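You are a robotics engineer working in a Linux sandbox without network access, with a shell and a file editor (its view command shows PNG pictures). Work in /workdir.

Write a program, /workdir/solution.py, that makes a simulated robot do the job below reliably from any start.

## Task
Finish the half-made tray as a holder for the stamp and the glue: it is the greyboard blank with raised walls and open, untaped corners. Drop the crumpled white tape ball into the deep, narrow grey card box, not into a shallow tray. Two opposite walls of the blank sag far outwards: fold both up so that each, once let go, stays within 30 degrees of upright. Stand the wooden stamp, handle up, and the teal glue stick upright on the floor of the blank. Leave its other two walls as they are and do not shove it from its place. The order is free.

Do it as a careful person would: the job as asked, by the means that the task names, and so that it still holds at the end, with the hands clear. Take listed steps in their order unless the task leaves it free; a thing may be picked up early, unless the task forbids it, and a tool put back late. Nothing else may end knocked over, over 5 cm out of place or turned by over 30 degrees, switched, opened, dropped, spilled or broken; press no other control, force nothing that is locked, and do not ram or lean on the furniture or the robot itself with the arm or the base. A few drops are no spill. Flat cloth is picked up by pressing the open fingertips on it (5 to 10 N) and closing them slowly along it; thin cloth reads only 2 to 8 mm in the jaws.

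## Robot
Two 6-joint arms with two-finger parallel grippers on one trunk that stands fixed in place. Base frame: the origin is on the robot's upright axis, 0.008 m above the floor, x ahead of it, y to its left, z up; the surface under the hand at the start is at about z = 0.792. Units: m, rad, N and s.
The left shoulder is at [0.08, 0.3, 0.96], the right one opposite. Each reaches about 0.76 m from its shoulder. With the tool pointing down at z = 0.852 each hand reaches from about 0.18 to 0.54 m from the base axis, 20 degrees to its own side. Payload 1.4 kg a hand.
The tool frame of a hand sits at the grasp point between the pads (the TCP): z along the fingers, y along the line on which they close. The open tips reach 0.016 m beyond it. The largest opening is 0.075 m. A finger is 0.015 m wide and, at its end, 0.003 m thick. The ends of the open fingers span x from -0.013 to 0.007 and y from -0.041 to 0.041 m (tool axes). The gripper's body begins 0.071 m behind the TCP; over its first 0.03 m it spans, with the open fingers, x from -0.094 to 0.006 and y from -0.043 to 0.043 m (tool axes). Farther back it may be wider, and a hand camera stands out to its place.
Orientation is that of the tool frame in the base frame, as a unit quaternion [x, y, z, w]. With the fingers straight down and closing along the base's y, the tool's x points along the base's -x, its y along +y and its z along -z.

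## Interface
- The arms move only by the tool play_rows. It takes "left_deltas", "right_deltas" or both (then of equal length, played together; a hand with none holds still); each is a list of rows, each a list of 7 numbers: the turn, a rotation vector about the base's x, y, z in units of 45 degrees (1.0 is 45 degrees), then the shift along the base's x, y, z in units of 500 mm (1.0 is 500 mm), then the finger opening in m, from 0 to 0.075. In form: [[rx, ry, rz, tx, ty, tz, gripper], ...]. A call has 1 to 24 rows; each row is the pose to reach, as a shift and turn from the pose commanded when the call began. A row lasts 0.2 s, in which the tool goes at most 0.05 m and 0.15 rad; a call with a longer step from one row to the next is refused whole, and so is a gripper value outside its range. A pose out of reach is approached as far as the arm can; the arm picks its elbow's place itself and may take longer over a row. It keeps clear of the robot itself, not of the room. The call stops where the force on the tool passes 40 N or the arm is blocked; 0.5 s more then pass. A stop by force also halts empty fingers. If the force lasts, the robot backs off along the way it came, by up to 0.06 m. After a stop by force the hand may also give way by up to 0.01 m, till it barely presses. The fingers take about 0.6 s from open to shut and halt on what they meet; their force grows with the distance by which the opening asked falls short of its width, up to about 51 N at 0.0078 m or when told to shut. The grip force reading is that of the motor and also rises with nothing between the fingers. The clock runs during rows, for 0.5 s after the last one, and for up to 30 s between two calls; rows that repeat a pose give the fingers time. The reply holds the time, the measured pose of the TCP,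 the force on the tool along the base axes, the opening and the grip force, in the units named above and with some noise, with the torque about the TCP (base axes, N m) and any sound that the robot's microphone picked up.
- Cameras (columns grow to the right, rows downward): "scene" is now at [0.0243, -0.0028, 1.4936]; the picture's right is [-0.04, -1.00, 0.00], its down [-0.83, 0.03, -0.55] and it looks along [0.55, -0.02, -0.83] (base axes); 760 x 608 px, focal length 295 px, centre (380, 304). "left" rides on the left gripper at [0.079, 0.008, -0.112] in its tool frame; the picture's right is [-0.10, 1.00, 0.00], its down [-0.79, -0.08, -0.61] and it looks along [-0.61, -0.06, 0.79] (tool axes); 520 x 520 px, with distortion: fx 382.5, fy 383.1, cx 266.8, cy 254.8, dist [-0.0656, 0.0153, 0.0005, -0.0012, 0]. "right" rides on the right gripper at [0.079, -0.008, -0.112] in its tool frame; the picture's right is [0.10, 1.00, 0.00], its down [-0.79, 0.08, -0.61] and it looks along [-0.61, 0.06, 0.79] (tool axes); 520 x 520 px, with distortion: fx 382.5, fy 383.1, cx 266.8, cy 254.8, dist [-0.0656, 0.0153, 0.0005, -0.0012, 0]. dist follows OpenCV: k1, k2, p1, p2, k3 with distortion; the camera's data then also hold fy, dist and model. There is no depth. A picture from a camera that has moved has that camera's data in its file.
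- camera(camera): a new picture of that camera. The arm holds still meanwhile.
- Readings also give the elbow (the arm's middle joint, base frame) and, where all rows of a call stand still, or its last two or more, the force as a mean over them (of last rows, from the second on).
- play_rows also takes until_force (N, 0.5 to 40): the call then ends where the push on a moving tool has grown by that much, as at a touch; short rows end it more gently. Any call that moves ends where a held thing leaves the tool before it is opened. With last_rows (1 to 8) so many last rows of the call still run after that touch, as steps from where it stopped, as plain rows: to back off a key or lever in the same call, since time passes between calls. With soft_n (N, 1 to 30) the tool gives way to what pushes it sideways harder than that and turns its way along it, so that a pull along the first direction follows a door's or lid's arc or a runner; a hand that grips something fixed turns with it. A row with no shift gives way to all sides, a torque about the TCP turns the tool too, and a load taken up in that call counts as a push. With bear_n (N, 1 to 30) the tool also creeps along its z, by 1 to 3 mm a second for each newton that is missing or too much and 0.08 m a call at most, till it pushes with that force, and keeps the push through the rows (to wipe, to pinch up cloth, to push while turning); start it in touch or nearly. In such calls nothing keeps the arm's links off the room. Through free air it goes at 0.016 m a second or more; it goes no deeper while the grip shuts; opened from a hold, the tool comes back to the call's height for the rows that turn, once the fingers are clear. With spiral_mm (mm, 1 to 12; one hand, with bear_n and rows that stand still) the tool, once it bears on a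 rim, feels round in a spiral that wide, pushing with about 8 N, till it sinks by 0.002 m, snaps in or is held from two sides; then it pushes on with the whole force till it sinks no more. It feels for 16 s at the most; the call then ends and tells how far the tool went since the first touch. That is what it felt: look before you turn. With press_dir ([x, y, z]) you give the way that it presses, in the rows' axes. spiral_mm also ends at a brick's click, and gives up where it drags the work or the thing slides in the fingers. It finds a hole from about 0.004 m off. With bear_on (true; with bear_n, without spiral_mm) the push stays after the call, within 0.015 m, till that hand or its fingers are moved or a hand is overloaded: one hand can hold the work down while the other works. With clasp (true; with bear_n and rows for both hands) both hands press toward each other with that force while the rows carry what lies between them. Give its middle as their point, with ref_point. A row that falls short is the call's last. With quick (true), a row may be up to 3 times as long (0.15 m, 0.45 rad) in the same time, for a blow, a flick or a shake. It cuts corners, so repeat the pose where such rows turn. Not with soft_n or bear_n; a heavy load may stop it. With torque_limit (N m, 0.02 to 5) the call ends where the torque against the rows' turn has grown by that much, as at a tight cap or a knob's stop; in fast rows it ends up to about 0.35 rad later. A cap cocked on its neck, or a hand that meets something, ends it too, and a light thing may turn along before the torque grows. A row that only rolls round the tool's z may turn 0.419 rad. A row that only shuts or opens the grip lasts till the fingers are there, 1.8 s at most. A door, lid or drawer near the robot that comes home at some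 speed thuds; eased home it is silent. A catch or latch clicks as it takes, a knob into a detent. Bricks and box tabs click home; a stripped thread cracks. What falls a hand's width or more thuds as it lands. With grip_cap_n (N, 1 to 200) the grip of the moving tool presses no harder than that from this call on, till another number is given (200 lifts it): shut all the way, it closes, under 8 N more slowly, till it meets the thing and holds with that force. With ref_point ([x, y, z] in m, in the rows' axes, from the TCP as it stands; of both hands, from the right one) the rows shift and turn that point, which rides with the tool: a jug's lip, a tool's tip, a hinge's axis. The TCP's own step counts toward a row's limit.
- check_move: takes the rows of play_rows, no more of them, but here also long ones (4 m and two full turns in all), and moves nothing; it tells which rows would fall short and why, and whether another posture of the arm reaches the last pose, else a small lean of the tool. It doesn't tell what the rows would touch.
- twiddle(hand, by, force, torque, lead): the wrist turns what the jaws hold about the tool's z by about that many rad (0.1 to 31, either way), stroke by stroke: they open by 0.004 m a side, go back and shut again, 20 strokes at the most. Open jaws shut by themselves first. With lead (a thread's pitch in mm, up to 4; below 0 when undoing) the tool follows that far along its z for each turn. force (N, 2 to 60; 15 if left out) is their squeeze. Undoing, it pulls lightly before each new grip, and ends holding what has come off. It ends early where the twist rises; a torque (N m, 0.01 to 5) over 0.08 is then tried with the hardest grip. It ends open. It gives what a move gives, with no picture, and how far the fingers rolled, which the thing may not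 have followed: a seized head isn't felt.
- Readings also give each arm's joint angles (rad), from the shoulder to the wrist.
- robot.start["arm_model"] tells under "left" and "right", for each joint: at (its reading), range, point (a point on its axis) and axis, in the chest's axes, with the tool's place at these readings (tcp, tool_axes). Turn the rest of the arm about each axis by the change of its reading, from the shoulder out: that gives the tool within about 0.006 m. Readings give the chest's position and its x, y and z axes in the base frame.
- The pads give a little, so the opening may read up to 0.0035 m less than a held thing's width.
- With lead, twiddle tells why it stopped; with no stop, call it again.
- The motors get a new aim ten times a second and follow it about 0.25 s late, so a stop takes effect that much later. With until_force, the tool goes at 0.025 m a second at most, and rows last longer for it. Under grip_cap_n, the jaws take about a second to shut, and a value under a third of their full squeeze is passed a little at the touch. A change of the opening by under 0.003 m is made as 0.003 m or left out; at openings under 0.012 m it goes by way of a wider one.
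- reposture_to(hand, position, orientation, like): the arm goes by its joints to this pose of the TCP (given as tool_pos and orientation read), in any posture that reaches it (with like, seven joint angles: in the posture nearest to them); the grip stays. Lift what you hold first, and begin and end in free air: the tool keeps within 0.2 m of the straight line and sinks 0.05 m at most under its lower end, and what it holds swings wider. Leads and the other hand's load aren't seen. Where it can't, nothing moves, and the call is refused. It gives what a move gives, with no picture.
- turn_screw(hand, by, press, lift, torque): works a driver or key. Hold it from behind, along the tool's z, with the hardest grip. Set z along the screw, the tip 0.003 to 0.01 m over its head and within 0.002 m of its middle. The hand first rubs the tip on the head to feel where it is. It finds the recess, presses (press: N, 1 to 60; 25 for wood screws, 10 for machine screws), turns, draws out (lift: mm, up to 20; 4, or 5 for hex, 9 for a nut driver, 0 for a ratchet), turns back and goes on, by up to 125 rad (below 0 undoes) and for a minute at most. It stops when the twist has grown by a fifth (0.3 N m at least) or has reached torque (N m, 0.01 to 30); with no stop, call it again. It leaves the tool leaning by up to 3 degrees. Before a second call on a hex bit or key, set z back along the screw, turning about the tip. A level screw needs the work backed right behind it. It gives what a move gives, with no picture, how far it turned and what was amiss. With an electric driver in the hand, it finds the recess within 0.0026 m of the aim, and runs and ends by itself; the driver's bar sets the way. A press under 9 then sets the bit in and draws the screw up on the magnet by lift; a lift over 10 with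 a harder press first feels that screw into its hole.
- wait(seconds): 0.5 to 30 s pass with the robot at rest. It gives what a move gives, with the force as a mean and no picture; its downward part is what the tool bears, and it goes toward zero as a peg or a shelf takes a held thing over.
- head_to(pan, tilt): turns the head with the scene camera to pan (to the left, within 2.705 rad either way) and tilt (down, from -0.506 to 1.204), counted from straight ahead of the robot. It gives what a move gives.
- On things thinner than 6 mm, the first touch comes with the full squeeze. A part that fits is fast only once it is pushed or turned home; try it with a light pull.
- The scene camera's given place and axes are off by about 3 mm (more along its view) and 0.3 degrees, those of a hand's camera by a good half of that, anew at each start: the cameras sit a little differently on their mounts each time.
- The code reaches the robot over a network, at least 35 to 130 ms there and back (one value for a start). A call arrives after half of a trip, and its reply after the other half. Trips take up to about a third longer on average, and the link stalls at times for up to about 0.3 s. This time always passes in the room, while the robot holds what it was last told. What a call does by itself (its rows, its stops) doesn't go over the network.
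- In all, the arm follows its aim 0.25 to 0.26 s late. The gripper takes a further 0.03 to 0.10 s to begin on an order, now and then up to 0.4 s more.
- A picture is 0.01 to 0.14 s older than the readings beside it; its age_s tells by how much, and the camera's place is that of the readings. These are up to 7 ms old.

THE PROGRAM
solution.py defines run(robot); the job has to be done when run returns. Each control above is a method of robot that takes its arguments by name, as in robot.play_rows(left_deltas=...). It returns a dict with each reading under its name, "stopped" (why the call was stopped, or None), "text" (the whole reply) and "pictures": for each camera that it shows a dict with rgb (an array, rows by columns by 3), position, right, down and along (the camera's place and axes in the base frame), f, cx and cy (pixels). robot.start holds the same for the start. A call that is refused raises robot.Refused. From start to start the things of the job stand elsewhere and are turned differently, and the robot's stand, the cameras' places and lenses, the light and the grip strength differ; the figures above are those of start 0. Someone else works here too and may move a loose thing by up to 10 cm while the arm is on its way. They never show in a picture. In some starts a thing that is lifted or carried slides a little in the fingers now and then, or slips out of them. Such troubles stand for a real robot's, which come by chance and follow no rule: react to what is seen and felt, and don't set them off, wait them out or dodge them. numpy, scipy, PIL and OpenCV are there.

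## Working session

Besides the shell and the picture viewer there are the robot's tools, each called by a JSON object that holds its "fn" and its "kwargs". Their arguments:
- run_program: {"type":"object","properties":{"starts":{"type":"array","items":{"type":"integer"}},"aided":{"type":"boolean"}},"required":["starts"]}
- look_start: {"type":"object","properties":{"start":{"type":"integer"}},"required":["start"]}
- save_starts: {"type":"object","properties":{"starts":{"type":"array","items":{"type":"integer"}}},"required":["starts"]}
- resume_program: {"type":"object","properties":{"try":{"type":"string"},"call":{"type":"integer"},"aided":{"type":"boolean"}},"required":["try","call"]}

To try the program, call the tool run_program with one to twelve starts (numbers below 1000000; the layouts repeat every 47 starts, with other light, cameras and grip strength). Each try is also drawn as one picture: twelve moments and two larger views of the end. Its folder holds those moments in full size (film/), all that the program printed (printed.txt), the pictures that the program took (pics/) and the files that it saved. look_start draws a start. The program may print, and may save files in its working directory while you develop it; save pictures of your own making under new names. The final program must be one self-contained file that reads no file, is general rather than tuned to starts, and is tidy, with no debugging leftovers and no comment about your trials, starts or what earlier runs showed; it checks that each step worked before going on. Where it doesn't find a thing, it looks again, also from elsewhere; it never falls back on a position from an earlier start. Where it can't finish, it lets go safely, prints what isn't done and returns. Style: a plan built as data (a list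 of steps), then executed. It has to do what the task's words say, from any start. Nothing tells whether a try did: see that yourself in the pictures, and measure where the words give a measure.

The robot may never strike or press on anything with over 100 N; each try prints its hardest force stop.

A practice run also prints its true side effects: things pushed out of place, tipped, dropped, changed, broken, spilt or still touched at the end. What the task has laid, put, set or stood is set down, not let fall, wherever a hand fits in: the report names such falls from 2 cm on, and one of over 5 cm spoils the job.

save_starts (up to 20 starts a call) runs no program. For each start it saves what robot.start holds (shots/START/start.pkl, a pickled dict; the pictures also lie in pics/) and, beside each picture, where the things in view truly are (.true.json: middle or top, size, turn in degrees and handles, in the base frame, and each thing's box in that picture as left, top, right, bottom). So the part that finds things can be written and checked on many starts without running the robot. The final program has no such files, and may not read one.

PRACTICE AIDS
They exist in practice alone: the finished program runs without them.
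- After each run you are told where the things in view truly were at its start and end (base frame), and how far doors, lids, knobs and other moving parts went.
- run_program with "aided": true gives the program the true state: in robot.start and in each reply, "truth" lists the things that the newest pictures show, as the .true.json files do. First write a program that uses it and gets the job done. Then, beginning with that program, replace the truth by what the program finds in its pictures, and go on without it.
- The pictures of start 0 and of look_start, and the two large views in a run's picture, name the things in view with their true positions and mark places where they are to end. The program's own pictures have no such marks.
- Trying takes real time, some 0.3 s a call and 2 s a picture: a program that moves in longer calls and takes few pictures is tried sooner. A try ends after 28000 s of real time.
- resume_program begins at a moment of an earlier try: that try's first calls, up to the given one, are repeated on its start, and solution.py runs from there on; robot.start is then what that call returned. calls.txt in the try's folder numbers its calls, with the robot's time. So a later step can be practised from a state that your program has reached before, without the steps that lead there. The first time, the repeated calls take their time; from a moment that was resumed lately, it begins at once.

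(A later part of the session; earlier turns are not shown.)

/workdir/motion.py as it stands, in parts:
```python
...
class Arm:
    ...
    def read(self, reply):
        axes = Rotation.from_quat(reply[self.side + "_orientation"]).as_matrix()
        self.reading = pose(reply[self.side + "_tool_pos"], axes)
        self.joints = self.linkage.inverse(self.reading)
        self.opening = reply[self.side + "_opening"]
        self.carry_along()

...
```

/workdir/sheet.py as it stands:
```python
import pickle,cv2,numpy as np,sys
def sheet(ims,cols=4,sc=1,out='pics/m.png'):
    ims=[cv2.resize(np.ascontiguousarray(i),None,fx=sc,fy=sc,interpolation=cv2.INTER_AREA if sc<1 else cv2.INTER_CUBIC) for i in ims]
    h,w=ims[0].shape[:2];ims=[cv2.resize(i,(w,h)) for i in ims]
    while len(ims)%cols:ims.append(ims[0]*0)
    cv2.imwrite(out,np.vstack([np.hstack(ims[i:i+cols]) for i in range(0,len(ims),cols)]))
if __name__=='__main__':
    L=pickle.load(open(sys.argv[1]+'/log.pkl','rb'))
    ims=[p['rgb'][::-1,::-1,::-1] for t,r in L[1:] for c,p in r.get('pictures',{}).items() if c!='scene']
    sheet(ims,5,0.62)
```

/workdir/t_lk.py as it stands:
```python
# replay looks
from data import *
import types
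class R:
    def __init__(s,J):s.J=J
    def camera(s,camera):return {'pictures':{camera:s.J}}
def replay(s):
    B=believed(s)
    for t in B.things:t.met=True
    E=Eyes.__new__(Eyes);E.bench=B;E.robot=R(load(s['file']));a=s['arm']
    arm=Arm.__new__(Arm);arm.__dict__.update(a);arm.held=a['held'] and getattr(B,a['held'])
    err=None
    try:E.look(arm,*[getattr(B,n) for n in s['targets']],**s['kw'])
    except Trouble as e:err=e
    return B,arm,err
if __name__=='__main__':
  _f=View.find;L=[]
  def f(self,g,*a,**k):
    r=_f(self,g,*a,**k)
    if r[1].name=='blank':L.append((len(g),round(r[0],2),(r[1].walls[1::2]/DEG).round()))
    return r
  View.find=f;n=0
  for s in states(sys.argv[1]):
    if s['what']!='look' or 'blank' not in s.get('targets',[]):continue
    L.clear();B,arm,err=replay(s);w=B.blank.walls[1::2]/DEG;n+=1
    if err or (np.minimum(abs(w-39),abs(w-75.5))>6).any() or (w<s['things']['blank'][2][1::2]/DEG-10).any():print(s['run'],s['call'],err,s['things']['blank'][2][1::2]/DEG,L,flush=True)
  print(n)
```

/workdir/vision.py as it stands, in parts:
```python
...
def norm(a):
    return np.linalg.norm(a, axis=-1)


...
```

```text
truly, at the start (base frame, m): crumpled tape ball middle [0.605, -0.076, 0.822], turned -87.0 degrees; deep card box middle [0.702, 0.132, 0.828], turned -87.0 degrees; blank wall middle [0.605, -0.139, 0.81], turned to 39.2 degrees (shut 0.0, open 90.0); blank wall middle [0.604, -0.014, 0.81], turned to 39.2 degrees (shut 0.0, open 90.0); lot stamp middle [0.59, -0.264, 0.836], turned -124.0 degrees; greyboard blank middle [0.604, -0.077, 0.799], turned -89.0 degrees; glue stick middle [0.598, 0.107, 0.847], turned 155.0 degrees; cream card strip middle [0.535, 0.377, 0.8], turned -87.0 degrees; cream card strip middle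 [0.545, 0.353, 0.799], turned -87.0 degrees; white card strip middle [0.445, 0.485, 0.799], turned -87.0 degrees; white card strip middle [0.562, 0.45, 0.799], turned -87.0 degrees; cream card strip middle [0.605, 0.404, 0.799], turned -87.0 degrees; grey card tray middle [0.479, 0.56, 0.816], turned -179.0 degrees; blank wall middle [0.55, -0.077, 0.816], turned to 73.1 degrees (shut 0.0, open 90.0); cream card strip middle [0.484, 0.565, 0.801], turned 164.0 degrees; tape roll middle [0.68, -0.487, 0.87], turned to -0.0 degrees (shut 0.0, open 360.0)
truly, at the end (base frame, m): crumpled tape ball middle [0.711, 0.134, 0.822], turned -76.0 degrees; deep card box middle [0.702, 0.132, 0.828], turned -87.0 degrees; blank wall middle [0.604, -0.13, 0.816], turned to 75.5 degrees (shut 0.0, open 90.0); blank wall middle [0.606, -0.022, 0.816], turned to 76.5 degrees (shut 0.0, open 90.0); lot stamp middle [0.602, -0.094, 0.837], turned 179.0 degrees; greyboard blank middle [0.605, -0.076, 0.799], turned -91.0 degrees; glue stick middle [0.586, -0.055, 0.848], turned 152.0 degrees; white card strip middle [0.445, 0.485, 0.799], turned -87.0 degrees; grey card tray middle [0.479, 0.56, 0.816], turned -179.0 degrees; cream card strip middle [0.484, 0.565, 0.801], turned 164.0 degrees; grey card tray middle [0.224, -0.661, 0.675], turned 15.0 degrees; grey card tray middle [0.022, -0.618, 0.664], turned -133.0 degrees; grey card strip middle [0.497, 0.661, 0.814], turned -161.0 degrees; white card strip middle [0.498, 0.669, 0.817], turned -168.0 degrees; white card strip middle [0.497, 0.662, 0.809], turned -175.0 degrees; white card strip middle [0.498, 0.671, 0.816], turned -174.0 degrees
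truly, parts that move: blank wall turns from 0 (shut) to 90 (open) degrees: 39.2 at the start, 38.8 to 75.7 on the way, 75.7 at the end; blank wall turns from 0 (shut) to 90 (open) degrees: 39.2 at the start, 38.9 to 39.2 on the way, 38.9 at the end; blank wall turns from 0 (shut) to 90 (open) degrees: 73.1 at the start, 73.1 to 73.3 on the way, 73.3 at the end; tape roll turns from 0 (shut) to 360 (open) degrees: -0 at the start, -0 to -0 on the way, -0 at the end; blank wall turns from 0 (shut) to 90 (open) degrees: 73.1 at the start, 73.1 to 73.4 on the way, 73.4 at the end; blank wall turns from 0 (shut) to 90 (open) degrees: 0 at the start, 0 to 0 on the way, 0 at the end; blank wall turns from 0 (shut) to 90 (open) degrees: 0 at the start, 0 to 0 on the way, 0 at the end; blank wall turns from 0 (shut) to 90 (open) degrees: -0.1 at the start, -0.1 to -0.1 on the way, -0.1 at the end
Done: the tape ball is in the deep box
Done: the blank's right wall stays up
Done: the blank's left wall stays up
Done: the stamp stands in the blank
Done: the glue stick stands in the blank

start 14142: the program ran to its end; ended at 199 s after 119 calls; force stops 0; side effects: none; picture: runs/023_start14142/film.png
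truly, at the start (base frame, m): crumpled tape ball middle [0.6, -0.124, 0.825], turned -94.0 degrees; deep card box middle [0.644, 0.165, 0.832], turned -2.0 degrees; blank wall middle [0.593, -0.187, 0.813], turned to 39.2 degrees (shut 0.0, open 90.0); blank wall middle [0.605, -0.062, 0.813], turned to 39.2 degrees (shut 0.0, open 90.0); lot stamp middle [0.571, -0.235, 0.839], turned -43.0 degrees; greyboard blank middle [0.599, -0.125, 0.802], turned -96.0 degrees; glue stick middle [0.598, 0.068, 0.85], turned -91.0 degrees; cream card strip middle [0.579, 0.334, 0.803], turned -94.0 degrees; white card strip middle [0.5, 0.451, 0.802], turned -94.0 degrees; cream card strip middle [0.586, 0.309, 0.802], turned -94.0 degrees; blank wall middle [0.545, -0.119, 0.819], turned to 73.1 degrees (shut 0.0, open 90.0); white card strip middle [0.613, 0.404, 0.803], turned -94.0 degrees; cream card strip middle [0.651, 0.353, 0.802], turned -94.0 degrees; grey card tray middle [0.542, 0.522, 0.82], turned 174.0 degrees; cream card strip middle [0.548, 0.527, 0.804], turned 157.0 degrees; blank wall middle [0.654, -0.13, 0.819], turned to 73.1 degrees (shut 0.0, open 90.0)
truly, at the end (base frame, m): crumpled tape ball middle [0.658, 0.167, 0.825], turned -79.0 degrees; deep card box middle [0.644, 0.165, 0.832], turned -2.0 degrees; blank wall middle [0.598, -0.177, 0.819], turned to 74.7 degrees (shut 0.0, open 90.0); blank wall middle [0.608, -0.07, 0.82], turned to 76.9 degrees (shut 0.0, open 90.0); lot stamp middle [0.597, -0.15, 0.841], turned -5.0 degrees; greyboard blank middle [0.603, -0.123, 0.802], turned -95.0 degrees; glue stick middle [0.584, -0.098, 0.852], turned -99.0 degrees; grey card tray middle [0.158, -0.665, 0.678], turned 9.0 degrees; white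 card strip middle [0.5, 0.451, 0.802], turned -94.0 degrees; grey card tray middle [0.205, -0.744, 0.652], turned -102.0 degrees; grey card tray middle [0.174, -0.719, 0.633], turned 43.0 degrees; grey card tray middle [0.542, 0.522, 0.82], turned 174.0 degrees; cream card strip middle [0.548, 0.527, 0.804], turned 157.0 degrees; tape roll middle [0.631, -0.541, 0.874], turned to -0.0 degrees (shut 0.0, open 360.0); tape strip end middle [0.626, -0.622, 0.885], turned -94.0 degrees; grey card tray middle [0.076, -0.775, 0.666], turned -163.0 degrees
truly, parts that move: blank wall turns from 0 (shut) to 90 (open) degrees: 39.2 at the start, 37.9 to 39.2 on the way, 37.9 at the end; blank wall turns from 0 (shut) to 90 (open) degrees: 39.2 at the start, 37.9 to 39.2 on the way, 37.9 at the end; blank wall turns from 0 (shut) to 90 (open) degrees: 73.1 at the start, 73.1 to 73.2 on the way, 73.2 at the end; blank wall turns from 0 (shut) to 90 (open) degrees: 73.1 at the start, 73.1 to 73.2 on the way, 73.2 at the end; tape roll turns from 0 (shut) to 360 (open) degrees: -0 at the start, -0 to -0 on the way, -0 at the end; blank wall turns from 0 (shut) to 90 (open) degrees: 0 at the start, 0 to 0 on the way, 0 at the end; blank wall turns from 0 (shut) to 90 (open) degrees: -0.1 at the start, -0.1 to -0.1 on the way, -0.1 at the end; blank wall turns from 0 (shut) to 90 (open) degrees: 0 at the start, 0 to 0 on the way, 0 at the end
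Done: the tape ball is in the deep box
Done: the blank's right wall stays up
Done: the blank's left wall stays up
Done: the stamp stands in the blank
Done: the glue stick stands in the blank

start 14143: the program ran to its end; ended at 197 s after 120 calls; force stops 0; side effects: none; picture: runs/023_start14143/film.png
truly, at the start (base frame, m): crumpled tape ball middle [0.588, -0.126, 0.834], turned -93.0 degrees; deep card box middle [0.635, 0.019, 0.84], turned 70.0 degrees; blank wall middle [0.582, -0.189, 0.822], turned to 39.2 degrees (shut 0.0, open 90.0); blank wall middle [0.593, -0.064, 0.822], turned to 39.2 degrees (shut 0.0, open 90.0); lot stamp middle [0.558, -0.288, 0.847], turned -58.0 degrees; greyboard blank middle [0.587, -0.126, 0.811], turned -95.0 degrees; glue stick middle [0.701, 0.103, 0.858], turned -79.0 degrees; cream card strip middle [0.565, 0.332, 0.812], turned -93.0 degrees; cream card strip middle [0.572, 0.307, 0.81], turned -93.0 degrees; white card strip middle [0.486, 0.449, 0.81], turned -93.0 degrees; blank wall middle [0.533, -0.121, 0.828], turned to 73.1 degrees (shut 0.0, open 90.0); white card strip middle [0.599, 0.402, 0.811], turned -93.0 degrees; cream card strip middle [0.637, 0.352, 0.81], turned -93.0 degrees; grey card tray middle [0.527, 0.52, 0.828], turned 175.0 degrees; cream card strip middle [0.533, 0.525, 0.813], turned 158.0 degrees; blank wall middle [0.642, -0.131, 0.828], turned to 73.1 degrees (shut 0.0, open 90.0)
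truly, at the end (base frame, m): crumpled tape ball middle [0.645, 0.022, 0.834], turned -103.0 degrees; deep card box middle [0.635, 0.019, 0.84], turned 70.0 degrees; blank wall middle [0.584, -0.179, 0.828], turned to 76.2 degrees (shut 0.0, open 90.0); blank wall middle [0.594, -0.072, 0.828], turned to 76.0 degrees (shut 0.0, open 90.0); lot stamp middle [0.584, -0.152, 0.849], turned -5.0 degrees; greyboard blank middle [0.589, -0.126, 0.811], turned -96.0 degrees; glue stick middle [0.571, -0.101, 0.86], turned -96.0 degrees; white card strip middle [0.486, 0.449, 0.81], turned -93.0 degrees; grey card tray middle [0.527, 0.52, 0.828], turned 175.0 degrees; cream card strip middle [0.533, 0.525, 0.813], turned 158.0 degrees; grey card tray middle [0.149, -0.669, 0.687], turned 9.0 degrees; grey card strip middle [0.556, 0.618, 0.826], turned -167.0 degrees; white card strip middle [0.557, 0.626, 0.829], turned -174.0 degrees; white card strip middle [0.556, 0.62, 0.82], turned 180.0 degrees; white card strip middle [0.556, 0.618, 0.816], turned 179.0 degrees; white card strip middle [0.558, 0.628, 0.828], turned -179.0 degrees
truly, parts that move: blank wall turns from 0 (shut) to 90 (open) degrees: 39.2 at the start, 38.2 to 39.2 on the way, 38.2 at the end; blank wall turns from 0 (shut) to 90 (open) degrees: 39.2 at the start, 38.3 to 39.2 on the way, 38.3 at the end; blank wall turns from 0 (shut) to 90 (open) degrees: 73.1 at the start, 73.1 to 73.3 on the way, 73.3 at the end; blank wall turns from 0 (shut) to 90 (open) degrees: 73.1 at the start, 73.1 to 73.2 on the way, 73.2 at the end; tape roll turns from 0 (shut) to 360 (open) degrees: -0 at the start, -0 to -0 on the way, -0 at the end; blank wall turns from 0 (shut) to 90 (open) degrees: 0 at the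 start, 0 to 0 on the way, 0 at the end; blank wall turns from 0 (shut) to 90 (open) degrees: -0.1 at the start, -0.1 to -0.1 on the way, -0.1 at the end; blank wall turns from 0 (shut) to 90 (open) degrees: 0 at the start, 0 to 0 on the way, 0 at the end
Done: the tape ball is in the deep box
Done: the blank's right wall stays up
Done: the blank's left wall stays up
Done: the stamp stands in the blank
Done: the glue stick stands in the blank

start 14144: the program ran to its end; ended at 200 s after 120 calls; force stops 0; side effects: none; picture: runs/023_start14144/film.png
truly, at the start (base frame, m): crumpled tape ball middle [0.6, -0.081, 0.826], turned -94.0 degrees; deep card box middle [0.651, 0.187, 0.832], turned -76.0 degrees; blank wall middle [0.592, -0.143, 0.814], turned to 39.2 degrees (shut 0.0, open 90.0); blank wall middle [0.605, -0.018, 0.814], turned to 39.2 degrees (shut 0.0, open 90.0); lot stamp middle [0.735, -0.224, 0.839], turned -113.0 degrees; greyboard blank middle [0.599, -0.081, 0.803], turned -96.0 degrees; glue stick middle [0.54, 0.071, 0.85], turned -62.0 degrees; cream card strip middle [0.579, 0.378, 0.804], turned -94.0 degrees; cream card strip middle [0.587, 0.353, 0.802], turned -94.0 degrees; white card strip middle [0.502, 0.495, 0.802], turned -94.0 degrees; blank wall middle [0.544, -0.075, 0.82], turned to 73.1 degrees (shut 0.0, open 90.0); cream card strip middle [0.652, 0.397, 0.802], turned -94.0 degrees; tape roll middle [0.629, -0.497, 0.874], turned to -0.0 degrees (shut 0.0, open 360.0); grey card tray middle [0.544, 0.566, 0.82], turned 174.0 degrees; cream card strip middle [0.549, 0.571, 0.805], turned 157.0 degrees; tape dispenser middle [0.627, -0.529, 0.849], turned -94.0 degrees
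truly, at the end (base frame, m): crumpled tape ball middle [0.654, 0.189, 0.826], turned -91.0 degrees; deep card box middle [0.651, 0.187, 0.832], turned -76.0 degrees; blank wall middle [0.594, -0.131, 0.82], turned to 75.6 degrees (shut 0.0, open 90.0); blank wall middle [0.606, -0.024, 0.82], turned to 76.8 degrees (shut 0.0, open 90.0); lot stamp middle [0.572, -0.092, 0.841], turned -98.0 degrees; greyboard blank middle [0.6, -0.077, 0.803], turned -97.0 degrees; glue stick middle [0.622, -0.102, 0.852], turned -80.0 degrees; grey card tray middle [0.156, -0.62, 0.679], turned 8.0 degrees; white card strip middle [0.502, 0.495, 0.802], turned -94.0 degrees; grey card tray middle [0.202, -0.699, 0.652], turned -102.0 degrees; grey card tray middle [0.544, 0.566, 0.82], turned 174.0 degrees; grey card tray middle [0.171, -0.674, 0.633], turned 42.0 degrees; grey card tray middle [0.023, -0.634, 0.658], turned 23.0 degrees; cream card strip middle [0.549, 0.571, 0.805], turned 157.0 degrees; grey card tray middle [0.074, -0.73, 0.666], turned -163.0 degrees; grey card tray middle [0.19, -0.776, 0.687], turned -143.0 degrees
truly, parts that move: blank wall turns from 0 (shut) to 90 (open) degrees: 39.2 at the start, 38.2 to 39.2 on the way, 38.2 at the end; blank wall turns from 0 (shut) to 90 (open) degrees: 39.2 at the start, 39 to 39.2 on the way, 39 at the end; blank wall turns from 0 (shut) to 90 (open) degrees: 73.1 at the start, 73.1 to 73.2 on the way, 73.2 at the end; tape roll turns from 0 (shut) to 360 (open) degrees: -0 at the start, -0 to -0 on the way, -0 at the end; blank wall turns from 0 (shut) to 90 (open) degrees: 73.1 at the start, 73.1 to 73.2 on the way, 73.2 at the end; blank wall turns from 0 (shut) to 90 (open) degrees: 0 at the start, 0 to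 0 on the way, 0 at the end; blank wall turns from 0 (shut) to 90 (open) degrees: -0.1 at the start, -0.1 to -0.1 on the way, -0.1 at the end; blank wall turns from 0 (shut) to 90 (open) degrees: 0 at the start, 0 to 0 on the way, 0 at the end
Done: the tape ball is in the deep box
Done: the blank's right wall stays up
Done: the blank's left wall stays up
Done: the stamp stands in the blank
Done: the glue stick stands in the blank

start 14145: the program ran to its end; ended at 207 s after 119 calls; force stops 0; side effects: none; picture: runs/023_start14145/film.png
truly, at the start (base frame, m): crumpled tape ball middle [0.588, -0.12, 0.828], turned -95.0 degrees; deep card box middle [0.662, 0.04, 0.834], turned 102.0 degrees; blank wall middle [0.579, -0.183, 0.816], turned to 39.2 degrees (shut 0.0, open 90.0); blank wall middle [0.594, -0.058, 0.816], turned to 39.2 degrees (shut 0.0, open 90.0); lot stamp middle [0.715, -0.277, 0.842], turned -164.0 degrees; greyboard blank middle [0.587, -0.12, 0.805], turned -97.0 degrees; glue stick middle [0.562, 0.036, 0.853], turned -133.0 degrees; cream card strip middle [0.576, 0.339, 0.806], turned -95.0 degrees; cream card strip middle [0.583, 0.313, 0.805], turned -95.0 degrees; white card strip middle [0.501, 0.457, 0.805], turned -95.0 degrees; blank wall middle [0.532, -0.114, 0.822], turned to 73.1 degrees (shut 0.0, open 90.0); cream card strip middle [0.649, 0.356, 0.805], turned -95.0 degrees; grey card tray middle [0.544, 0.527, 0.822], turned 173.0 degrees; cream card strip middle [0.549, 0.532, 0.807], turned 156.0 degrees; blank wall middle [0.641, -0.127, 0.822], turned to 73.1 degrees (shut 0.0, open 90.0); tape dispenser middle [0.607, -0.569, 0.851], turned -95.0 degrees
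truly, at the end (base frame, m): crumpled tape ball middle [0.669, 0.049, 0.828], turned -88.0 degrees; deep card box middle [0.662, 0.04, 0.834], turned 102.0 degrees; blank wall middle [0.584, -0.17, 0.822], turned to 75.6 degrees (shut 0.0, open 90.0); blank wall middle [0.596, -0.063, 0.822], turned to 76.2 degrees (shut 0.0, open 90.0); lot stamp middle [0.582, -0.14, 0.843], turned 174.0 degrees; greyboard blank middle [0.59, -0.116, 0.805], turned -96.0 degrees; glue stick middle [0.618, -0.093, 0.854], turned -146.0 degrees; white card strip middle [0.501, 0.457, 0.805], turned -95.0 degrees; grey card tray middle [0.544, 0.527, 0.822], turned 173.0 degrees; grey card tray middle [0.134, -0.651, 0.681], turned 7.0 degrees; cream card strip middle [0.549, 0.532, 0.807], turned 156.0 degrees; cream card strip middle [0.576, 0.339, 0.806], turned -95.0 degrees; grey card tray middle [-0.06, -0.582, 0.67], turned -140.0 degrees; grey card tray middle [0.179, -0.731, 0.655], turned -103.0 degrees; grey card tray middle [0.001, -0.663, 0.66], turned 22.0 degrees; grey card tray middle [0.148, -0.706, 0.635], turned 41.0 degrees
truly, parts that move: blank wall turns from 0 (shut) to 90 (open) degrees: 39.2 at the start, 39.1 to 39.2 on the way, 39.1 at the end; blank wall turns from 0 (shut) to 90 (open) degrees: 39.2 at the start, 39.1 to 39.2 on the way, 39.1 at the end; blank wall turns from 0 (shut) to 90 (open) degrees: 73.1 at the start, 73.1 to 73.1 on the way, 73.1 at the end; blank wall turns from 0 (shut) to 90 (open) degrees: 73.1 at the start, 73.1 to 73.1 on the way, 73.1 at the end; blank wall turns from 0 (shut) to 90 (open) degrees: 0 at the start, 0 to 0 on the way, 0 at the end; blank wall turns from 0 (shut) to 90 (open) degrees: -0.1 at the start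, -0.1 to -0.1 on the way, -0.1 at the end; blank wall turns from 0 (shut) to 90 (open) degrees: 0 at the start, 0 to 0 on the way, 0 at the end; blank wall turns from 0 (shut) to 90 (open) degrees: 42.4 at the start, 42.4 to 42.4 on the way, 42.4 at the end
Done: the tape ball is in the deep box
Done: the blank's right wall stays up
Done: the blank's left wall stays up
Done: the stamp stands in the blank
Done: the glue stick stands in the blank

start 14146: the program ran to its end; ended at 223 s after 132 calls; force stops 0; side effects: none; picture: runs/023_start14146/film.png
truly, at the start (base frame, m): crumpled tape ball middle [0.621, -0.125, 0.814], turned -94.0 degrees; deep card box middle [0.732, 0.073, 0.82], turned 94.0 degrees; blank wall middle [0.614, -0.187, 0.802], turned to 39.2 degrees (shut 0.0, open 90.0); blank wall middle [0.626, -0.062, 0.802], turned to 39.2 degrees (shut 0.0, open 90.0); lot stamp middle [0.694, -0.316, 0.827], turned 120.0 degrees; greyboard blank middle [0.62, -0.125, 0.791], turned -96.0 degrees; glue stick middle [0.606, 0.072, 0.838], turned -106.0 degrees; white card strip middle [0.522, 0.451, 0.791], turned -94.0 degrees; cream card strip middle [0.6, 0.334, 0.792], turned -94.0 degrees; cream card strip middle [0.607, 0.309, 0.791], turned -94.0 degrees; blank wall middle [0.565, -0.119, 0.808], turned to 73.1 degrees (shut 0.0, open 90.0); white card strip middle [0.635, 0.404, 0.791], turned -94.0 degrees; grey card tray middle [0.563, 0.522, 0.808], turned 174.0 degrees; cream card strip middle [0.672, 0.353, 0.791], turned -94.0 degrees; cream card strip middle [0.569, 0.526, 0.793], turned 157.0 degrees; blank wall middle [0.674, -0.13, 0.808], turned to 73.1 degrees (shut 0.0, open 90.0)
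truly, at the end (base frame, m): crumpled tape ball middle [0.73, 0.048, 0.816], turned -32.0 degrees; deep card box middle [0.732, 0.073, 0.82], turned 94.0 degrees; blank wall middle [0.617, -0.173, 0.808], turned to 75.5 degrees (shut 0.0, open 90.0); blank wall middle [0.627, -0.066, 0.808], turned to 76.9 degrees (shut 0.0, open 90.0); lot stamp middle [0.616, -0.147, 0.829], turned 176.0 degrees; greyboard blank middle [0.622, -0.119, 0.791], turned -95.0 degrees; glue stick middle [0.605, -0.095, 0.84], turned -103.0 degrees; grey card tray middle [0.179, -0.665, 0.667], turned 8.0 degrees; white card strip middle [0.522, 0.451, 0.791], turned -94.0 degrees; grey card tray middle [0.563, 0.522, 0.808], turned 174.0 degrees; cream card strip middle [0.569, 0.526, 0.793], turned 157.0 degrees; grey card tray middle [-0.017, -0.6, 0.656], turned -139.0 degrees; grey card tray middle [0.225, -0.744, 0.64], turned -102.0 degrees; grey card tray middle [0.194, -0.719, 0.621], turned 43.0 degrees; grey card tray middle [0.046, -0.679, 0.646], turned 24.0 degrees; grey card strip middle [0.593, 0.62, 0.806], turned -167.0 degrees
truly, parts that move: blank wall turns from 0 (shut) to 90 (open) degrees: 39.2 at the start, 39 to 40.3 on the way, 40.3 at the end; blank wall turns from 0 (shut) to 90 (open) degrees: 39.2 at the start, 39 to 39.2 on the way, 39 at the end; blank wall turns from 0 (shut) to 90 (open) degrees: 73.1 at the start, 73.1 to 73.2 on the way, 73.2 at the end; blank wall turns from 0 (shut) to 90 (open) degrees: 73.1 at the start, 73.1 to 73.2 on the way, 73.2 at the end; tape roll turns from 0 (shut) to 360 (open) degrees: -0 at the start, -0 to -0 on the way, -0 at the end; blank wall turns from 0 (shut) to 90 (open) degrees: 0 at the start, 0 to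 0 on the way, 0 at the end; blank wall turns from 0 (shut) to 90 (open) degrees: -0.1 at the start, -0.1 to -0.1 on the way, -0.1 at the end; blank wall turns from 0 (shut) to 90 (open) degrees: 0 at the start, 0 to 0 on the way, 0 at the end
Trouble: the glue is not in the fingers.
Done: the tape ball is in the deep box
Done: the blank's right wall stays up
Done: the blank's left wall stays up
Done: the stamp stands in the blank
Done: the glue stick stands in the blank

start 14114: the program ran to its end; ended at 388 s after 221 calls; force stops 0; side effects: none; picture: runs/023_start14114/film.png
truly, at the start (base frame, m): crumpled tape ball middle [0.385, -0.462, 0.83], turned -131.0 degrees; deep card box middle [0.482, -0.31, 0.836], turned -153.0 degrees; blank wall middle [0.427, -0.415, 0.818], turned to 39.2 degrees (shut 0.0, open 90.0); greyboard blank middle [0.384, -0.461, 0.807], turned -133.0 degrees; glue stick middle [0.516, -0.221, 0.854], turned -132.0 degrees; blank wall middle [0.344, -0.424, 0.824], turned to 73.1 degrees (shut 0.0, open 90.0); blank wall middle [0.424, -0.499, 0.824], turned to 73.1 degrees (shut 0.0, open 90.0); black tape spool middle [0.572, -0.507, 0.826], turned -111.0 degrees; blank wall middle [0.606, -0.466, 0.807], turned to 0.0 degrees (shut 0.0, open 90.0); cream card strip middle [0.638, -0.11, 0.806], turned -131.0 degrees; cream card strip middle [0.648, -0.085, 0.808], turned -131.0 degrees; spoilt blank middle [0.633, -0.535, 0.807], turned -69.0 degrees; grey card tray middle [0.745, -0.326, 0.826], turned -158.0 degrees; white card strip middle [0.657, 0.055, 0.806], turned -131.0 degrees; cream card strip middle [0.716, -0.114, 0.806], turned -131.0 degrees; blank wall middle [0.702, -0.508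, 0.807], turned to 0.0 degrees (shut 0.0, open 90.0)
truly, at the end (base frame, m): crumpled tape ball middle [0.277, -0.575, 0.828], turned 175.0 degrees; deep card box middle [0.482, -0.31, 0.836], turned -153.0 degrees; blank wall middle [0.354, -0.5, 0.824], turned to 74.9 degrees (shut 0.0, open 90.0); blank wall middle [0.427, -0.421, 0.824], turned to 76.9 degrees (shut 0.0, open 90.0); lot stamp middle [0.37, -0.478, 0.845], turned 137.0 degrees; greyboard blank middle [0.39, -0.461, 0.807], turned -133.0 degrees; glue stick middle [0.424, -0.457, 0.856], turned -158.0 degrees; tape roll middle [0.155, -0.81, 0.878], turned to -0.0 degrees (shut 0.0, open 360.0); tape dispenser middle [0.134, -0.834, 0.853], turned -131.0 degrees; blank wall middle [0.351, -0.423, 0.824], turned to 73.7 degrees (shut 0.0, open 90.0); tape strip end middle [0.102, -0.872, 0.889], turned -131.0 degrees; tape strip middle [0.082, -0.894, 0.889], turned -131.0 degrees; blank wall middle [0.43, -0.498, 0.824], turned to 73.3 degrees (shut 0.0, open 90.0)
truly, parts that move: blank wall turns from 0 (shut) to 90 (open) degrees: 39.2 at the start, 38.5 to 39.2 on the way, 38.5 at the end; blank wall turns from 0 (shut) to 90 (open) degrees: 73.1 at the start, 73.1 to 73.5 on the way, 73.5 at the end; blank wall turns from 0 (shut) to 90 (open) degrees: 73.1 at the start, 73.1 to 73.5 on the way, 73.5 at the end; blank wall turns from 0 (shut) to 90 (open) degrees: 0 at the start, 0 to 0 on the way, 0 at the end; blank wall turns from 0 (shut) to 90 (open) degrees: 0 at the start, 0 to 0 on the way, 0 at the end; tape roll turns from 0 (shut) to 360 (open) degrees: -0 at the start, -0 to -0 on the way, -0 at the end; blank wall turns from 0 (shut) to 90 (open) degrees: 39.2 at the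 start, 38.5 to 39.2 on the way, 38.5 at the end; blank wall turns from 0 (shut) to 90 (open) degrees: -0.1 at the start, -0.1 to -0.1 on the way, -0.1 at the end
Trouble: the box is not where it was.
Trouble: the box is not where it was.
Trouble: the box is not where it was.
Trouble: the box is not where it was.
Trouble: the ball is not where it was.
Trouble: the ball is not where it was.
Trouble: the ball is not where it was.
Trouble: the ball is not where it was.
NOT done: the tape ball is in the deep box
Done: the blank's right wall stays up
Done: the blank's left wall stays up
Done: the stamp stands in the blank
Done: the glue stick stands in the blank

start 14127: the program ran to its end; ended at 207 s after 120 calls; force stops 0; side effects: none; picture: runs/023_start14127/film.png
truly, at the start (base frame, m): crumpled tape ball middle [0.609, -0.105, 0.824], turned -94.0 degrees; deep card box middle [0.652, 0.169, 0.83], turned 147.0 degrees; blank wall middle [0.601, -0.168, 0.812], turned to 39.2 degrees (shut 0.0, open 90.0); blank wall middle [0.615, -0.043, 0.812], turned to 39.2 degrees (shut 0.0, open 90.0); lot stamp middle [0.685, -0.134, 0.838], turned -113.0 degrees; greyboard blank middle [0.608, -0.105, 0.801], turned -96.0 degrees; glue stick middle [0.608, 0.075, 0.849], turned -42.0 degrees; cream card strip middle [0.591, 0.354, 0.802], turned -94.0 degrees; cream card strip middle [0.598, 0.328, 0.801], turned -94.0 degrees; white card strip middle [0.514, 0.471, 0.801], turned -94.0 degrees; blank wall middle [0.554, -0.099, 0.818], turned to 73.1 degrees (shut 0.0, open 90.0); cream card strip middle [0.663, 0.372, 0.801], turned -94.0 degrees; grey card tray middle [0.556, 0.542, 0.818], turned 174.0 degrees; cream card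 strip middle [0.562, 0.546, 0.803], turned 157.0 degrees; tape roll middle [0.636, -0.522, 0.872], turned to -0.0 degrees (shut 0.0, open 360.0); blank wall middle [0.662, -0.111, 0.818], turned to 73.1 degrees (shut 0.0, open 90.0)
truly, at the end (base frame, m): crumpled tape ball middle [0.673, 0.167, 0.824], turned -76.0 degrees; deep card box middle [0.652, 0.169, 0.83], turned 147.0 degrees; blank wall middle [0.594, -0.159, 0.818], turned to 75.1 degrees (shut 0.0, open 90.0); blank wall middle [0.612, -0.053, 0.818], turned to 77.8 degrees (shut 0.0, open 90.0); lot stamp middle [0.595, -0.122, 0.839], turned -178.0 degrees; greyboard blank middle [0.603, -0.106, 0.801], turned -99.0 degrees; glue stick middle [0.588, -0.084, 0.85], turned -62.0 degrees; white card strip middle [0.514, 0.471, 0.801], turned -94.0 degrees; grey card tray middle [0.163, -0.642, 0.677], turned 8.0 degrees; grey card tray middle [0.556, 0.542, 0.818], turned 174.0 degrees; cream card strip middle [0.562, 0.546, 0.803], turned 157.0 degrees; grey card tray middle [0.208, -0.722, 0.651], turned -103.0 degrees; grey card tray middle [-0.032, -0.576, 0.666], turned -139.0 degrees; grey card tray middle [0.178, -0.696, 0.631], turned 42.0 degrees; grey card tray middle [0.03, -0.656, 0.656], turned 23.0 degrees; cream card strip middle [0.591, 0.354, 0.802], turned -94.0 degrees
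truly, parts that move: blank wall turns from 0 (shut) to 90 (open) degrees: 39.2 at the start, 39.1 to 39.2 on the way, 39.1 at the end; blank wall turns from 0 (shut) to 90 (open) degrees: 39.2 at the start, 38.7 to 39.2 on the way, 38.7 at the end; blank wall turns from 0 (shut) to 90 (open) degrees: 73.1 at the start, 73.1 to 73.2 on the way, 73.2 at the end; tape roll turns from 0 (shut) to 360 (open) degrees: -0 at the start, -0 to -0 on the way, -0 at the end; blank wall turns from 0 (shut) to 90 (open) degrees: 73.1 at the start, 73.1 to 73.2 on the way, 73.2 at the end; blank wall turns from 0 (shut) to 90 (open) degrees: 0 at the start, 0 to 0 on the way, 0 at the end; blank wall turns from 0 (shut) to 90 (open) degrees: 0 at the start, 0 to 0 on the way, 0 at the end; blank wall turns from 0 (shut) to 90 (open) degrees: -0.1 at the start, -0.1 to -0.1 on the way, -0.1 at the end
Done: the tape ball is in the deep box
Done: the blank's right wall stays up
Done: the blank's left wall stays up
Done: the stamp stands in the blank
Done: the glue stick stands in the blank

start 14117: the program ran to its end; ended at 237 s after 136 calls; force stops 0; side effects: none; picture: runs/023_start14117/film.png
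truly, at the start (base frame, m): crumpled tape ball middle [0.608, -0.08, 0.827], turned -88.0 degrees; deep card box middle [0.64, 0.189, 0.833], turned -151.0 degrees; blank wall middle [0.607, -0.143, 0.815], turned to 39.2 degrees (shut 0.0, open 90.0); blank wall middle [0.608, -0.017, 0.815], turned to 39.2 degrees (shut 0.0, open 90.0); lot stamp middle [0.761, -0.126, 0.841], turned 77.0 degrees; greyboard blank middle [0.607, -0.08, 0.804], turned -90.0 degrees; glue stick middle [0.585, 0.032, 0.852], turned -28.0 degrees; cream card strip middle [0.546, 0.375, 0.805], turned -88.0 degrees; cream card strip middle [0.556, 0.351, 0.804], turned -88.0 degrees; white card strip middle [0.458, 0.485, 0.804], turned -88.0 degrees; white card strip middle [0.575, 0.448, 0.805], turned -89.0 degrees; cream card strip middle [0.617, 0.4, 0.804], turned -88.0 degrees; blank wall middle [0.553, -0.079, 0.821], turned to 73.1 degrees (shut 0.0, open 90.0); grey card tray middle [0.494, 0.559, 0.822], turned 180.0 degrees; cream card strip middle [0.499, 0.564, 0.806], turned 163.0 degrees; tape roll middle [0.676, -0.492, 0.876], turned to -0.0 degrees (shut 0.0, open 360.0)
truly, at the end (base frame, m): crumpled tape ball middle [0.639, 0.189, 0.827], turned -110.0 degrees; deep card box middle [0.64, 0.189, 0.833], turned -151.0 degrees; blank wall middle [0.608, -0.13, 0.821], turned to 75.3 degrees (shut 0.0, open 90.0); blank wall middle [0.609, -0.022, 0.821], turned to 75.9 degrees (shut 0.0, open 90.0); lot stamp middle [0.604, -0.089, 0.842], turned 19.0 degrees; greyboard blank middle [0.609, -0.076, 0.804], turned -91.0 degrees; glue stick middle [0.588, -0.057, 0.853], turned -37.0 degrees; white card strip middle [0.458, 0.485, 0.804], turned -88.0 degrees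; grey card tray middle [0.494, 0.559, 0.822], turned 180.0 degrees; cream card strip middle [0.499, 0.564, 0.806], turned 163.0 degrees; grey card tray middle [0.216, -0.657, 0.68], turned 14.0 degrees; grey card strip middle [0.514, 0.659, 0.82], turned -162.0 degrees; white card strip middle [0.515, 0.668, 0.823], turned -169.0 degrees; white card strip middle [0.514, 0.661, 0.814], turned -176.0 degrees; white card strip middle [0.515, 0.67, 0.821], turned -175.0 degrees; white card strip middle [0.514, 0.659, 0.81], turned -176.0 degrees
truly, parts that move: blank wall turns from 0 (shut) to 90 (open) degrees: 39.2 at the start, 38.6 to 39.2 on the way, 38.6 at the end; blank wall turns from 0 (shut) to 90 (open) degrees: 39.2 at the start, 38.6 to 39.2 on the way, 38.6 at the end; blank wall turns from 0 (shut) to 90 (open) degrees: 73.1 at the start, 73.1 to 73.2 on the way, 73.2 at the end; tape roll turns from 0 (shut) to 360 (open) degrees: -0 at the start, -0 to -0 on the way, -0 at the end; blank wall turns from 0 (shut) to 90 (open) degrees: 73.1 at the start, 73.1 to 73.2 on the way, 73.2 at the end; blank wall turns from 0 (shut) to 90 (open) degrees: 0 at the start, 0 to 0 on the way, 0 at the end; blank wall turns from 0 (shut) to 90 (open) degrees: 0 at the start, 0 to 0 on the way, 0 at the end; blank wall turns from 0 (shut) to 90 (open) degrees: -0.1 at the start, -0.1 to -0.1 on the way, -0.1 at the end
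Done: the tape ball is in the deep box
Done: the blank's right wall stays up
Done: the blank's left wall stays up
Done: the stamp stands in the blank
Done: the glue stick stands in the blank
```

```bash
cd /workdir && grep -E "find|measure|TROUBLE|  arm" runs/023_start14138/out.txt | head -40 | sed -E 's/ +/ /g' | cut -c1-120;  grep -E "find|measure|TROUBLE|  arm" runs/023_start14114/out.txt | head -30 | sed -E 's/ +/ /g' | cut -c1-120
```

```text
[5] find blank x726 0.59 at [567.6 -87.9 816.8] moved [ 371.6 -440.6 0. ] lean 0 [73. 39. 73. 39.] 7.8s
[5] find box x528 0.60 at [690.3 106.1 830. ] moved [ 494.3 -246.5 0. ] lean 0 4.0s
[5] find stamp x1914 0.74 at [ 667.5 -144.2 837.5] moved [ 471.5 -496.9 0. ] lean 0 7.5s
[5] find glue x792 0.57 at [562.7 180.7 848.5] moved [ 366.8 -172. 0. ] lean 0 0.8s
[5] find ball x1 0.53 at [569.1 -87. 822. ] moved [1.5 0.9 0. ] lean 0 0.1s
[6] measure left
[7] find blank x5 0.28 at [558.7 -86.7 811.8] moved [-8.9 1.2 -5. ] lean 0 [73. 46.5 72.8 39. ] 0.4s
[7] TROUBLE the left hand does not see the blank
[9] find blank x1 0.59 at [567.6 -87.8 816.8] moved [0.1 0.1 0. ] lean 0 [73. 39. 73. 39.] 0.2s
[9] find box x1 0.60 at [690.4 106.1 830. ] moved [ 0.1 -0. 0. ] lean 0 0.1s
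[9] find stamp x1 0.73 at [ 667.5 -144.2 837.5] moved [0. 0. 0.] lean 0 0.1s
[9] find glue x1 0.58 at [562.8 180.8 848.5] moved [0.1 0.1 0. ] lean 0 0.1s
[9] find ball x1 0.54 at [569.4 -86.9 822. ] moved [0.2 0.1 0. ] lean 0 0.1s
[10] measure left
[11] find blank x5 0.27 at [558.4 -88.4 813.7] moved [-9.3 -0.6 -3.1] lean 0 [73. 45. 72.8 43.1] 0.3s
[11] TROUBLE the left hand does not see the blank
[13] find blank x1 0.59 at [567.6 -87.9 816.8] moved [-0.1 -0.1 0. ] lean 0 [73. 39. 73. 39.] 0.1s
[13] find box x1 0.60 at [690.5 106. 830. ] moved [ 0.1 -0.1 0. ] lean 0 0.1s
[13] find stamp x1 0.72 at [ 667.5 -144.2 837.5] moved [-0. -0. 0.] lean 0 0.1s
[13] find glue x1 0.57 at [562.8 180.7 848.5] moved [-0. -0. 0.] lean 0 0.1s
[13] find ball x1 0.52 at [569.4 -86.9 822. ] moved [0. 0. 0.] lean 0 0.1s
[14] measure left
[15] find blank x5 0.29 at [558.5 -88.8 811.9] moved [-9.1 -0.9 -4.8] lean 0 [73. 45.7 72.9 39.2] 0.3s
[15] TROUBLE the left hand does not see the blank
[17] find blank x1 0.59 at [567.6 -87.9 816.8] moved [0. 0. 0.] lean 0 [73. 39. 73. 39.] 0.1s
[17] find box x1 0.60 at [690.4 106. 830. ] moved [-0.1 0. 0. ] lean 0 0.1s
[17] find stamp x1 0.72 at [ 667.5 -144.3 837.5] moved [-0. -0. 0.] lean 0 0.1s
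[17] find glue x1 0.58 at [562.8 180.6 848.5] moved [-0. -0.1 0. ] lean 0 0.1s
[17] find ball x1 0.53 at [569.4 -87. 822. ] moved [ 0. -0.1 0. ] lean 0 0.1s
[18] measure left
[19] find blank x5 0.35 at [550.6 -77.3 816.2] moved [-17. 10.6 -0.5] lean 0 [73.1 25.7 73. 40.5] 0.3s
[19] TROUBLE the left hand does not see the blank
[21] find blank x1 0.59 at [567.6 -87.8 816.8] moved [0. 0. 0.] lean 0 [73. 39. 73. 39.] 0.1s
[21] find box x1 0.60 at [690.4 106.1 830. ] moved [0. 0.1 0. ] lean 0 0.1s
[21] find stamp x1 0.72 at [ 667.5 -144.2 837.5] moved [0.1 0.1 0. ] lean 0 0.1s
[21] find glue x1 0.58 at [562.9 180.8 848.5] moved [0.1 0.2 0. ] lean 0 0.1s
[21] find ball x1 0.53 at [569.4 -86.9 822. ] moved [-0. 0.1 0. ] lean 0 0.1s
[22] measure right
[23] find blank x5 0.67 at [568.7 -81.5 814. ] moved [ 1.1 6.3 -2.7] lean 0 [72.6 38.7 72.5 38.4] 0.3s
[23] arm [-3. 6.7 -1.1] [-1.1 0.6 -4.4] table 797.3
[5] find blank x1012 0.65 at [ 388.8 -464.9 816.8] moved [474.7 -93.7 0. ] lean 0 [73. 39. 73. 39.] 12.4s
[5] find box x736 0.59 at [ 267. -835.3 830. ] moved [ 352.9 -464.1 0. ] lean 0 6.3s
[5] find stamp x2668 0.75 at [ 422.2 -629. 837.5] moved [ 508. -257.8 0. ] lean 0 9.1s
[5] find glue x1104 0.59 at [ 520. -222.8 848.5] moved [605.8 148.5 0. ] lean 0 0.9s
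[5] find ball x1 0.51 at [ 390.1 -465.3 822. ] moved [ 1.3 -0.4 0. ] lean 0 0.1s
[6] measure right
[7] find blank x5 0.72 at [ 387.5 -458.7 817.3] moved [-1.3 6.2 0.6] lean 0 [72.8 36.2 73. 38.6] 0.3s
[7] arm [ 0.3 -3.4 1.6] [ 2.3 -1.2 -1.5] table 800.6
[9] find blank x1 0.71 at [ 391.4 -461.6 817.3] moved [ 3.9 -2.8 0. ] lean 0 [72.8 36.2 73. 38.6] 0.2s
[9] find stamp x1 0.71 at [ 422.3 -624.3 838.1] moved [ 1.5 -1.7 0. ] lean 0 0.1s
[9] find ball x1 0.51 at [ 391.4 -463.5 822.6] moved [ 2.6 -4.4 0. ] lean 0 0.1s
[9] arm [ 0.1 -3.3 4.4] [ 1.6 -2.5 -1.1] table 800.6
[11] find blank x1 0.75 at [ 392.2 -462.3 817.3] moved [ 0.9 -0.7 0. ] lean 0 [72.8 36.2 73. 38.6] 0.2s
[11] find stamp x1 0.71 at [ 429.4 -633.8 838.1] moved [ 7.1 -9.4 0. ] lean 0 0.1s
[11] find ball x1 0.47 at [ 401. -467.2 822.6] moved [ 9.6 -3.7 0. ] lean 0 0.1s
[11] arm [-0. -3.1 4.3] [ 1.5 -2.8 -1. ] table 800.6
[16] find box x1 0.01 at [ 265.4 -826.5 830.6] moved [-0.3 2.2 0. ] lean 0 0.1s
[16] find box x272 0.05 at [ 374.8 -809.1 830.6] moved [198.8 64.5 0. ] lean 0 0.5s
[16] TROUBLE the box is not where it was
[18] find stamp x1 0.76 at [ 428.7 -630.4 838.1] moved [-0.7 3.3 0. ] lean 0 0.1s
[18] arm [-0. -3.1 3.9] [ 1.4 -3. -0.9] table 800.6
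[20] find blank x1 0.65 at [ 392.8 -461.1 817.3] moved [0.6 1.2 0. ] lean 0 [72.8 36.2 73. 38.6] 0.2s
[20] find stamp x1 0.74 at [ 427.9 -629.7 838.1] moved [-0.8 0.8 0. ] lean 0 0.1s
[20] arm [-0. -3.2 3.6] [ 1.3 -2.8 -0.9] table 800.6
[23] find blank x1 0.68 at [ 392.3 -461.9 817.3] moved [-0.5 -0.8 0. ] lean 0 [72.8 36.2 73. 38.6] 0.2s
[23] find stamp x1 0.71 at [ 426.6 -629.6 838.1] moved [-1.3 0.1 0. ] lean 0 0.1s
[23] arm [ 0. -3.2 4.5] [ 1.2 -2.6 -0.7] table 800.6
[27] find blank x1 0.67 at [ 387.5 -458.9 817.3] moved [-4.9 3. 0. ] lean 0 [72.8 36.2 73. 38.6] 0.1s
[27] find box x1 0.58 at [ 265.9 -830.2 830.6] moved [ 0.1 -1.4 0. ] lean 0 0.1s
[27] find stamp x1 0.73 at [ 420.8 -622.6 838.1] moved [-5.8 7. 0. ] lean 0 0.1s
```

```bash
cd /workdir && python3 show.py runs/023_start14138 7 19 && cp pics/m.png pics/m1.png; python3 show.py runs/023_start14114 5 16; python3 -c "
import cv2,numpy as np
cv2.imwrite('pics/m.png',np.hstack([cv2.imread('pics/m1.png'),cv2.imread('pics/m.png')]))"; cat t_lk.py >/dev/null; python3 - <<'EOF'
import re,glob,numpy as np
np.set_printoptions(precision=1,suppress=True,linewidth=200)
T=[]
for f in glob.glob('/workdir/runs/0[12]*/out.txt'):
    for m in re.finditer(r'measure \w+\n.*\n.*arm \[(.*?)\] \[(.*?)\]',open(f).read()):T.append(np.array((m[1]+' '+m[2]).split(),float))
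T=np.array(T);print(len(T),T.std(0),abs(T).max(0),np.sort(np.linalg.norm(T[:,3:],axis=1))[-10:])
EOF
```

```text
119 [1.5 2.5 3.7 1.2 1.7 1.9] [3.9 8.2 7.9 3.8 6.1 4.8] [4.6 4.6 4.7 4.7 4.8 4.8 5.  6.  6.1 6.3]
```

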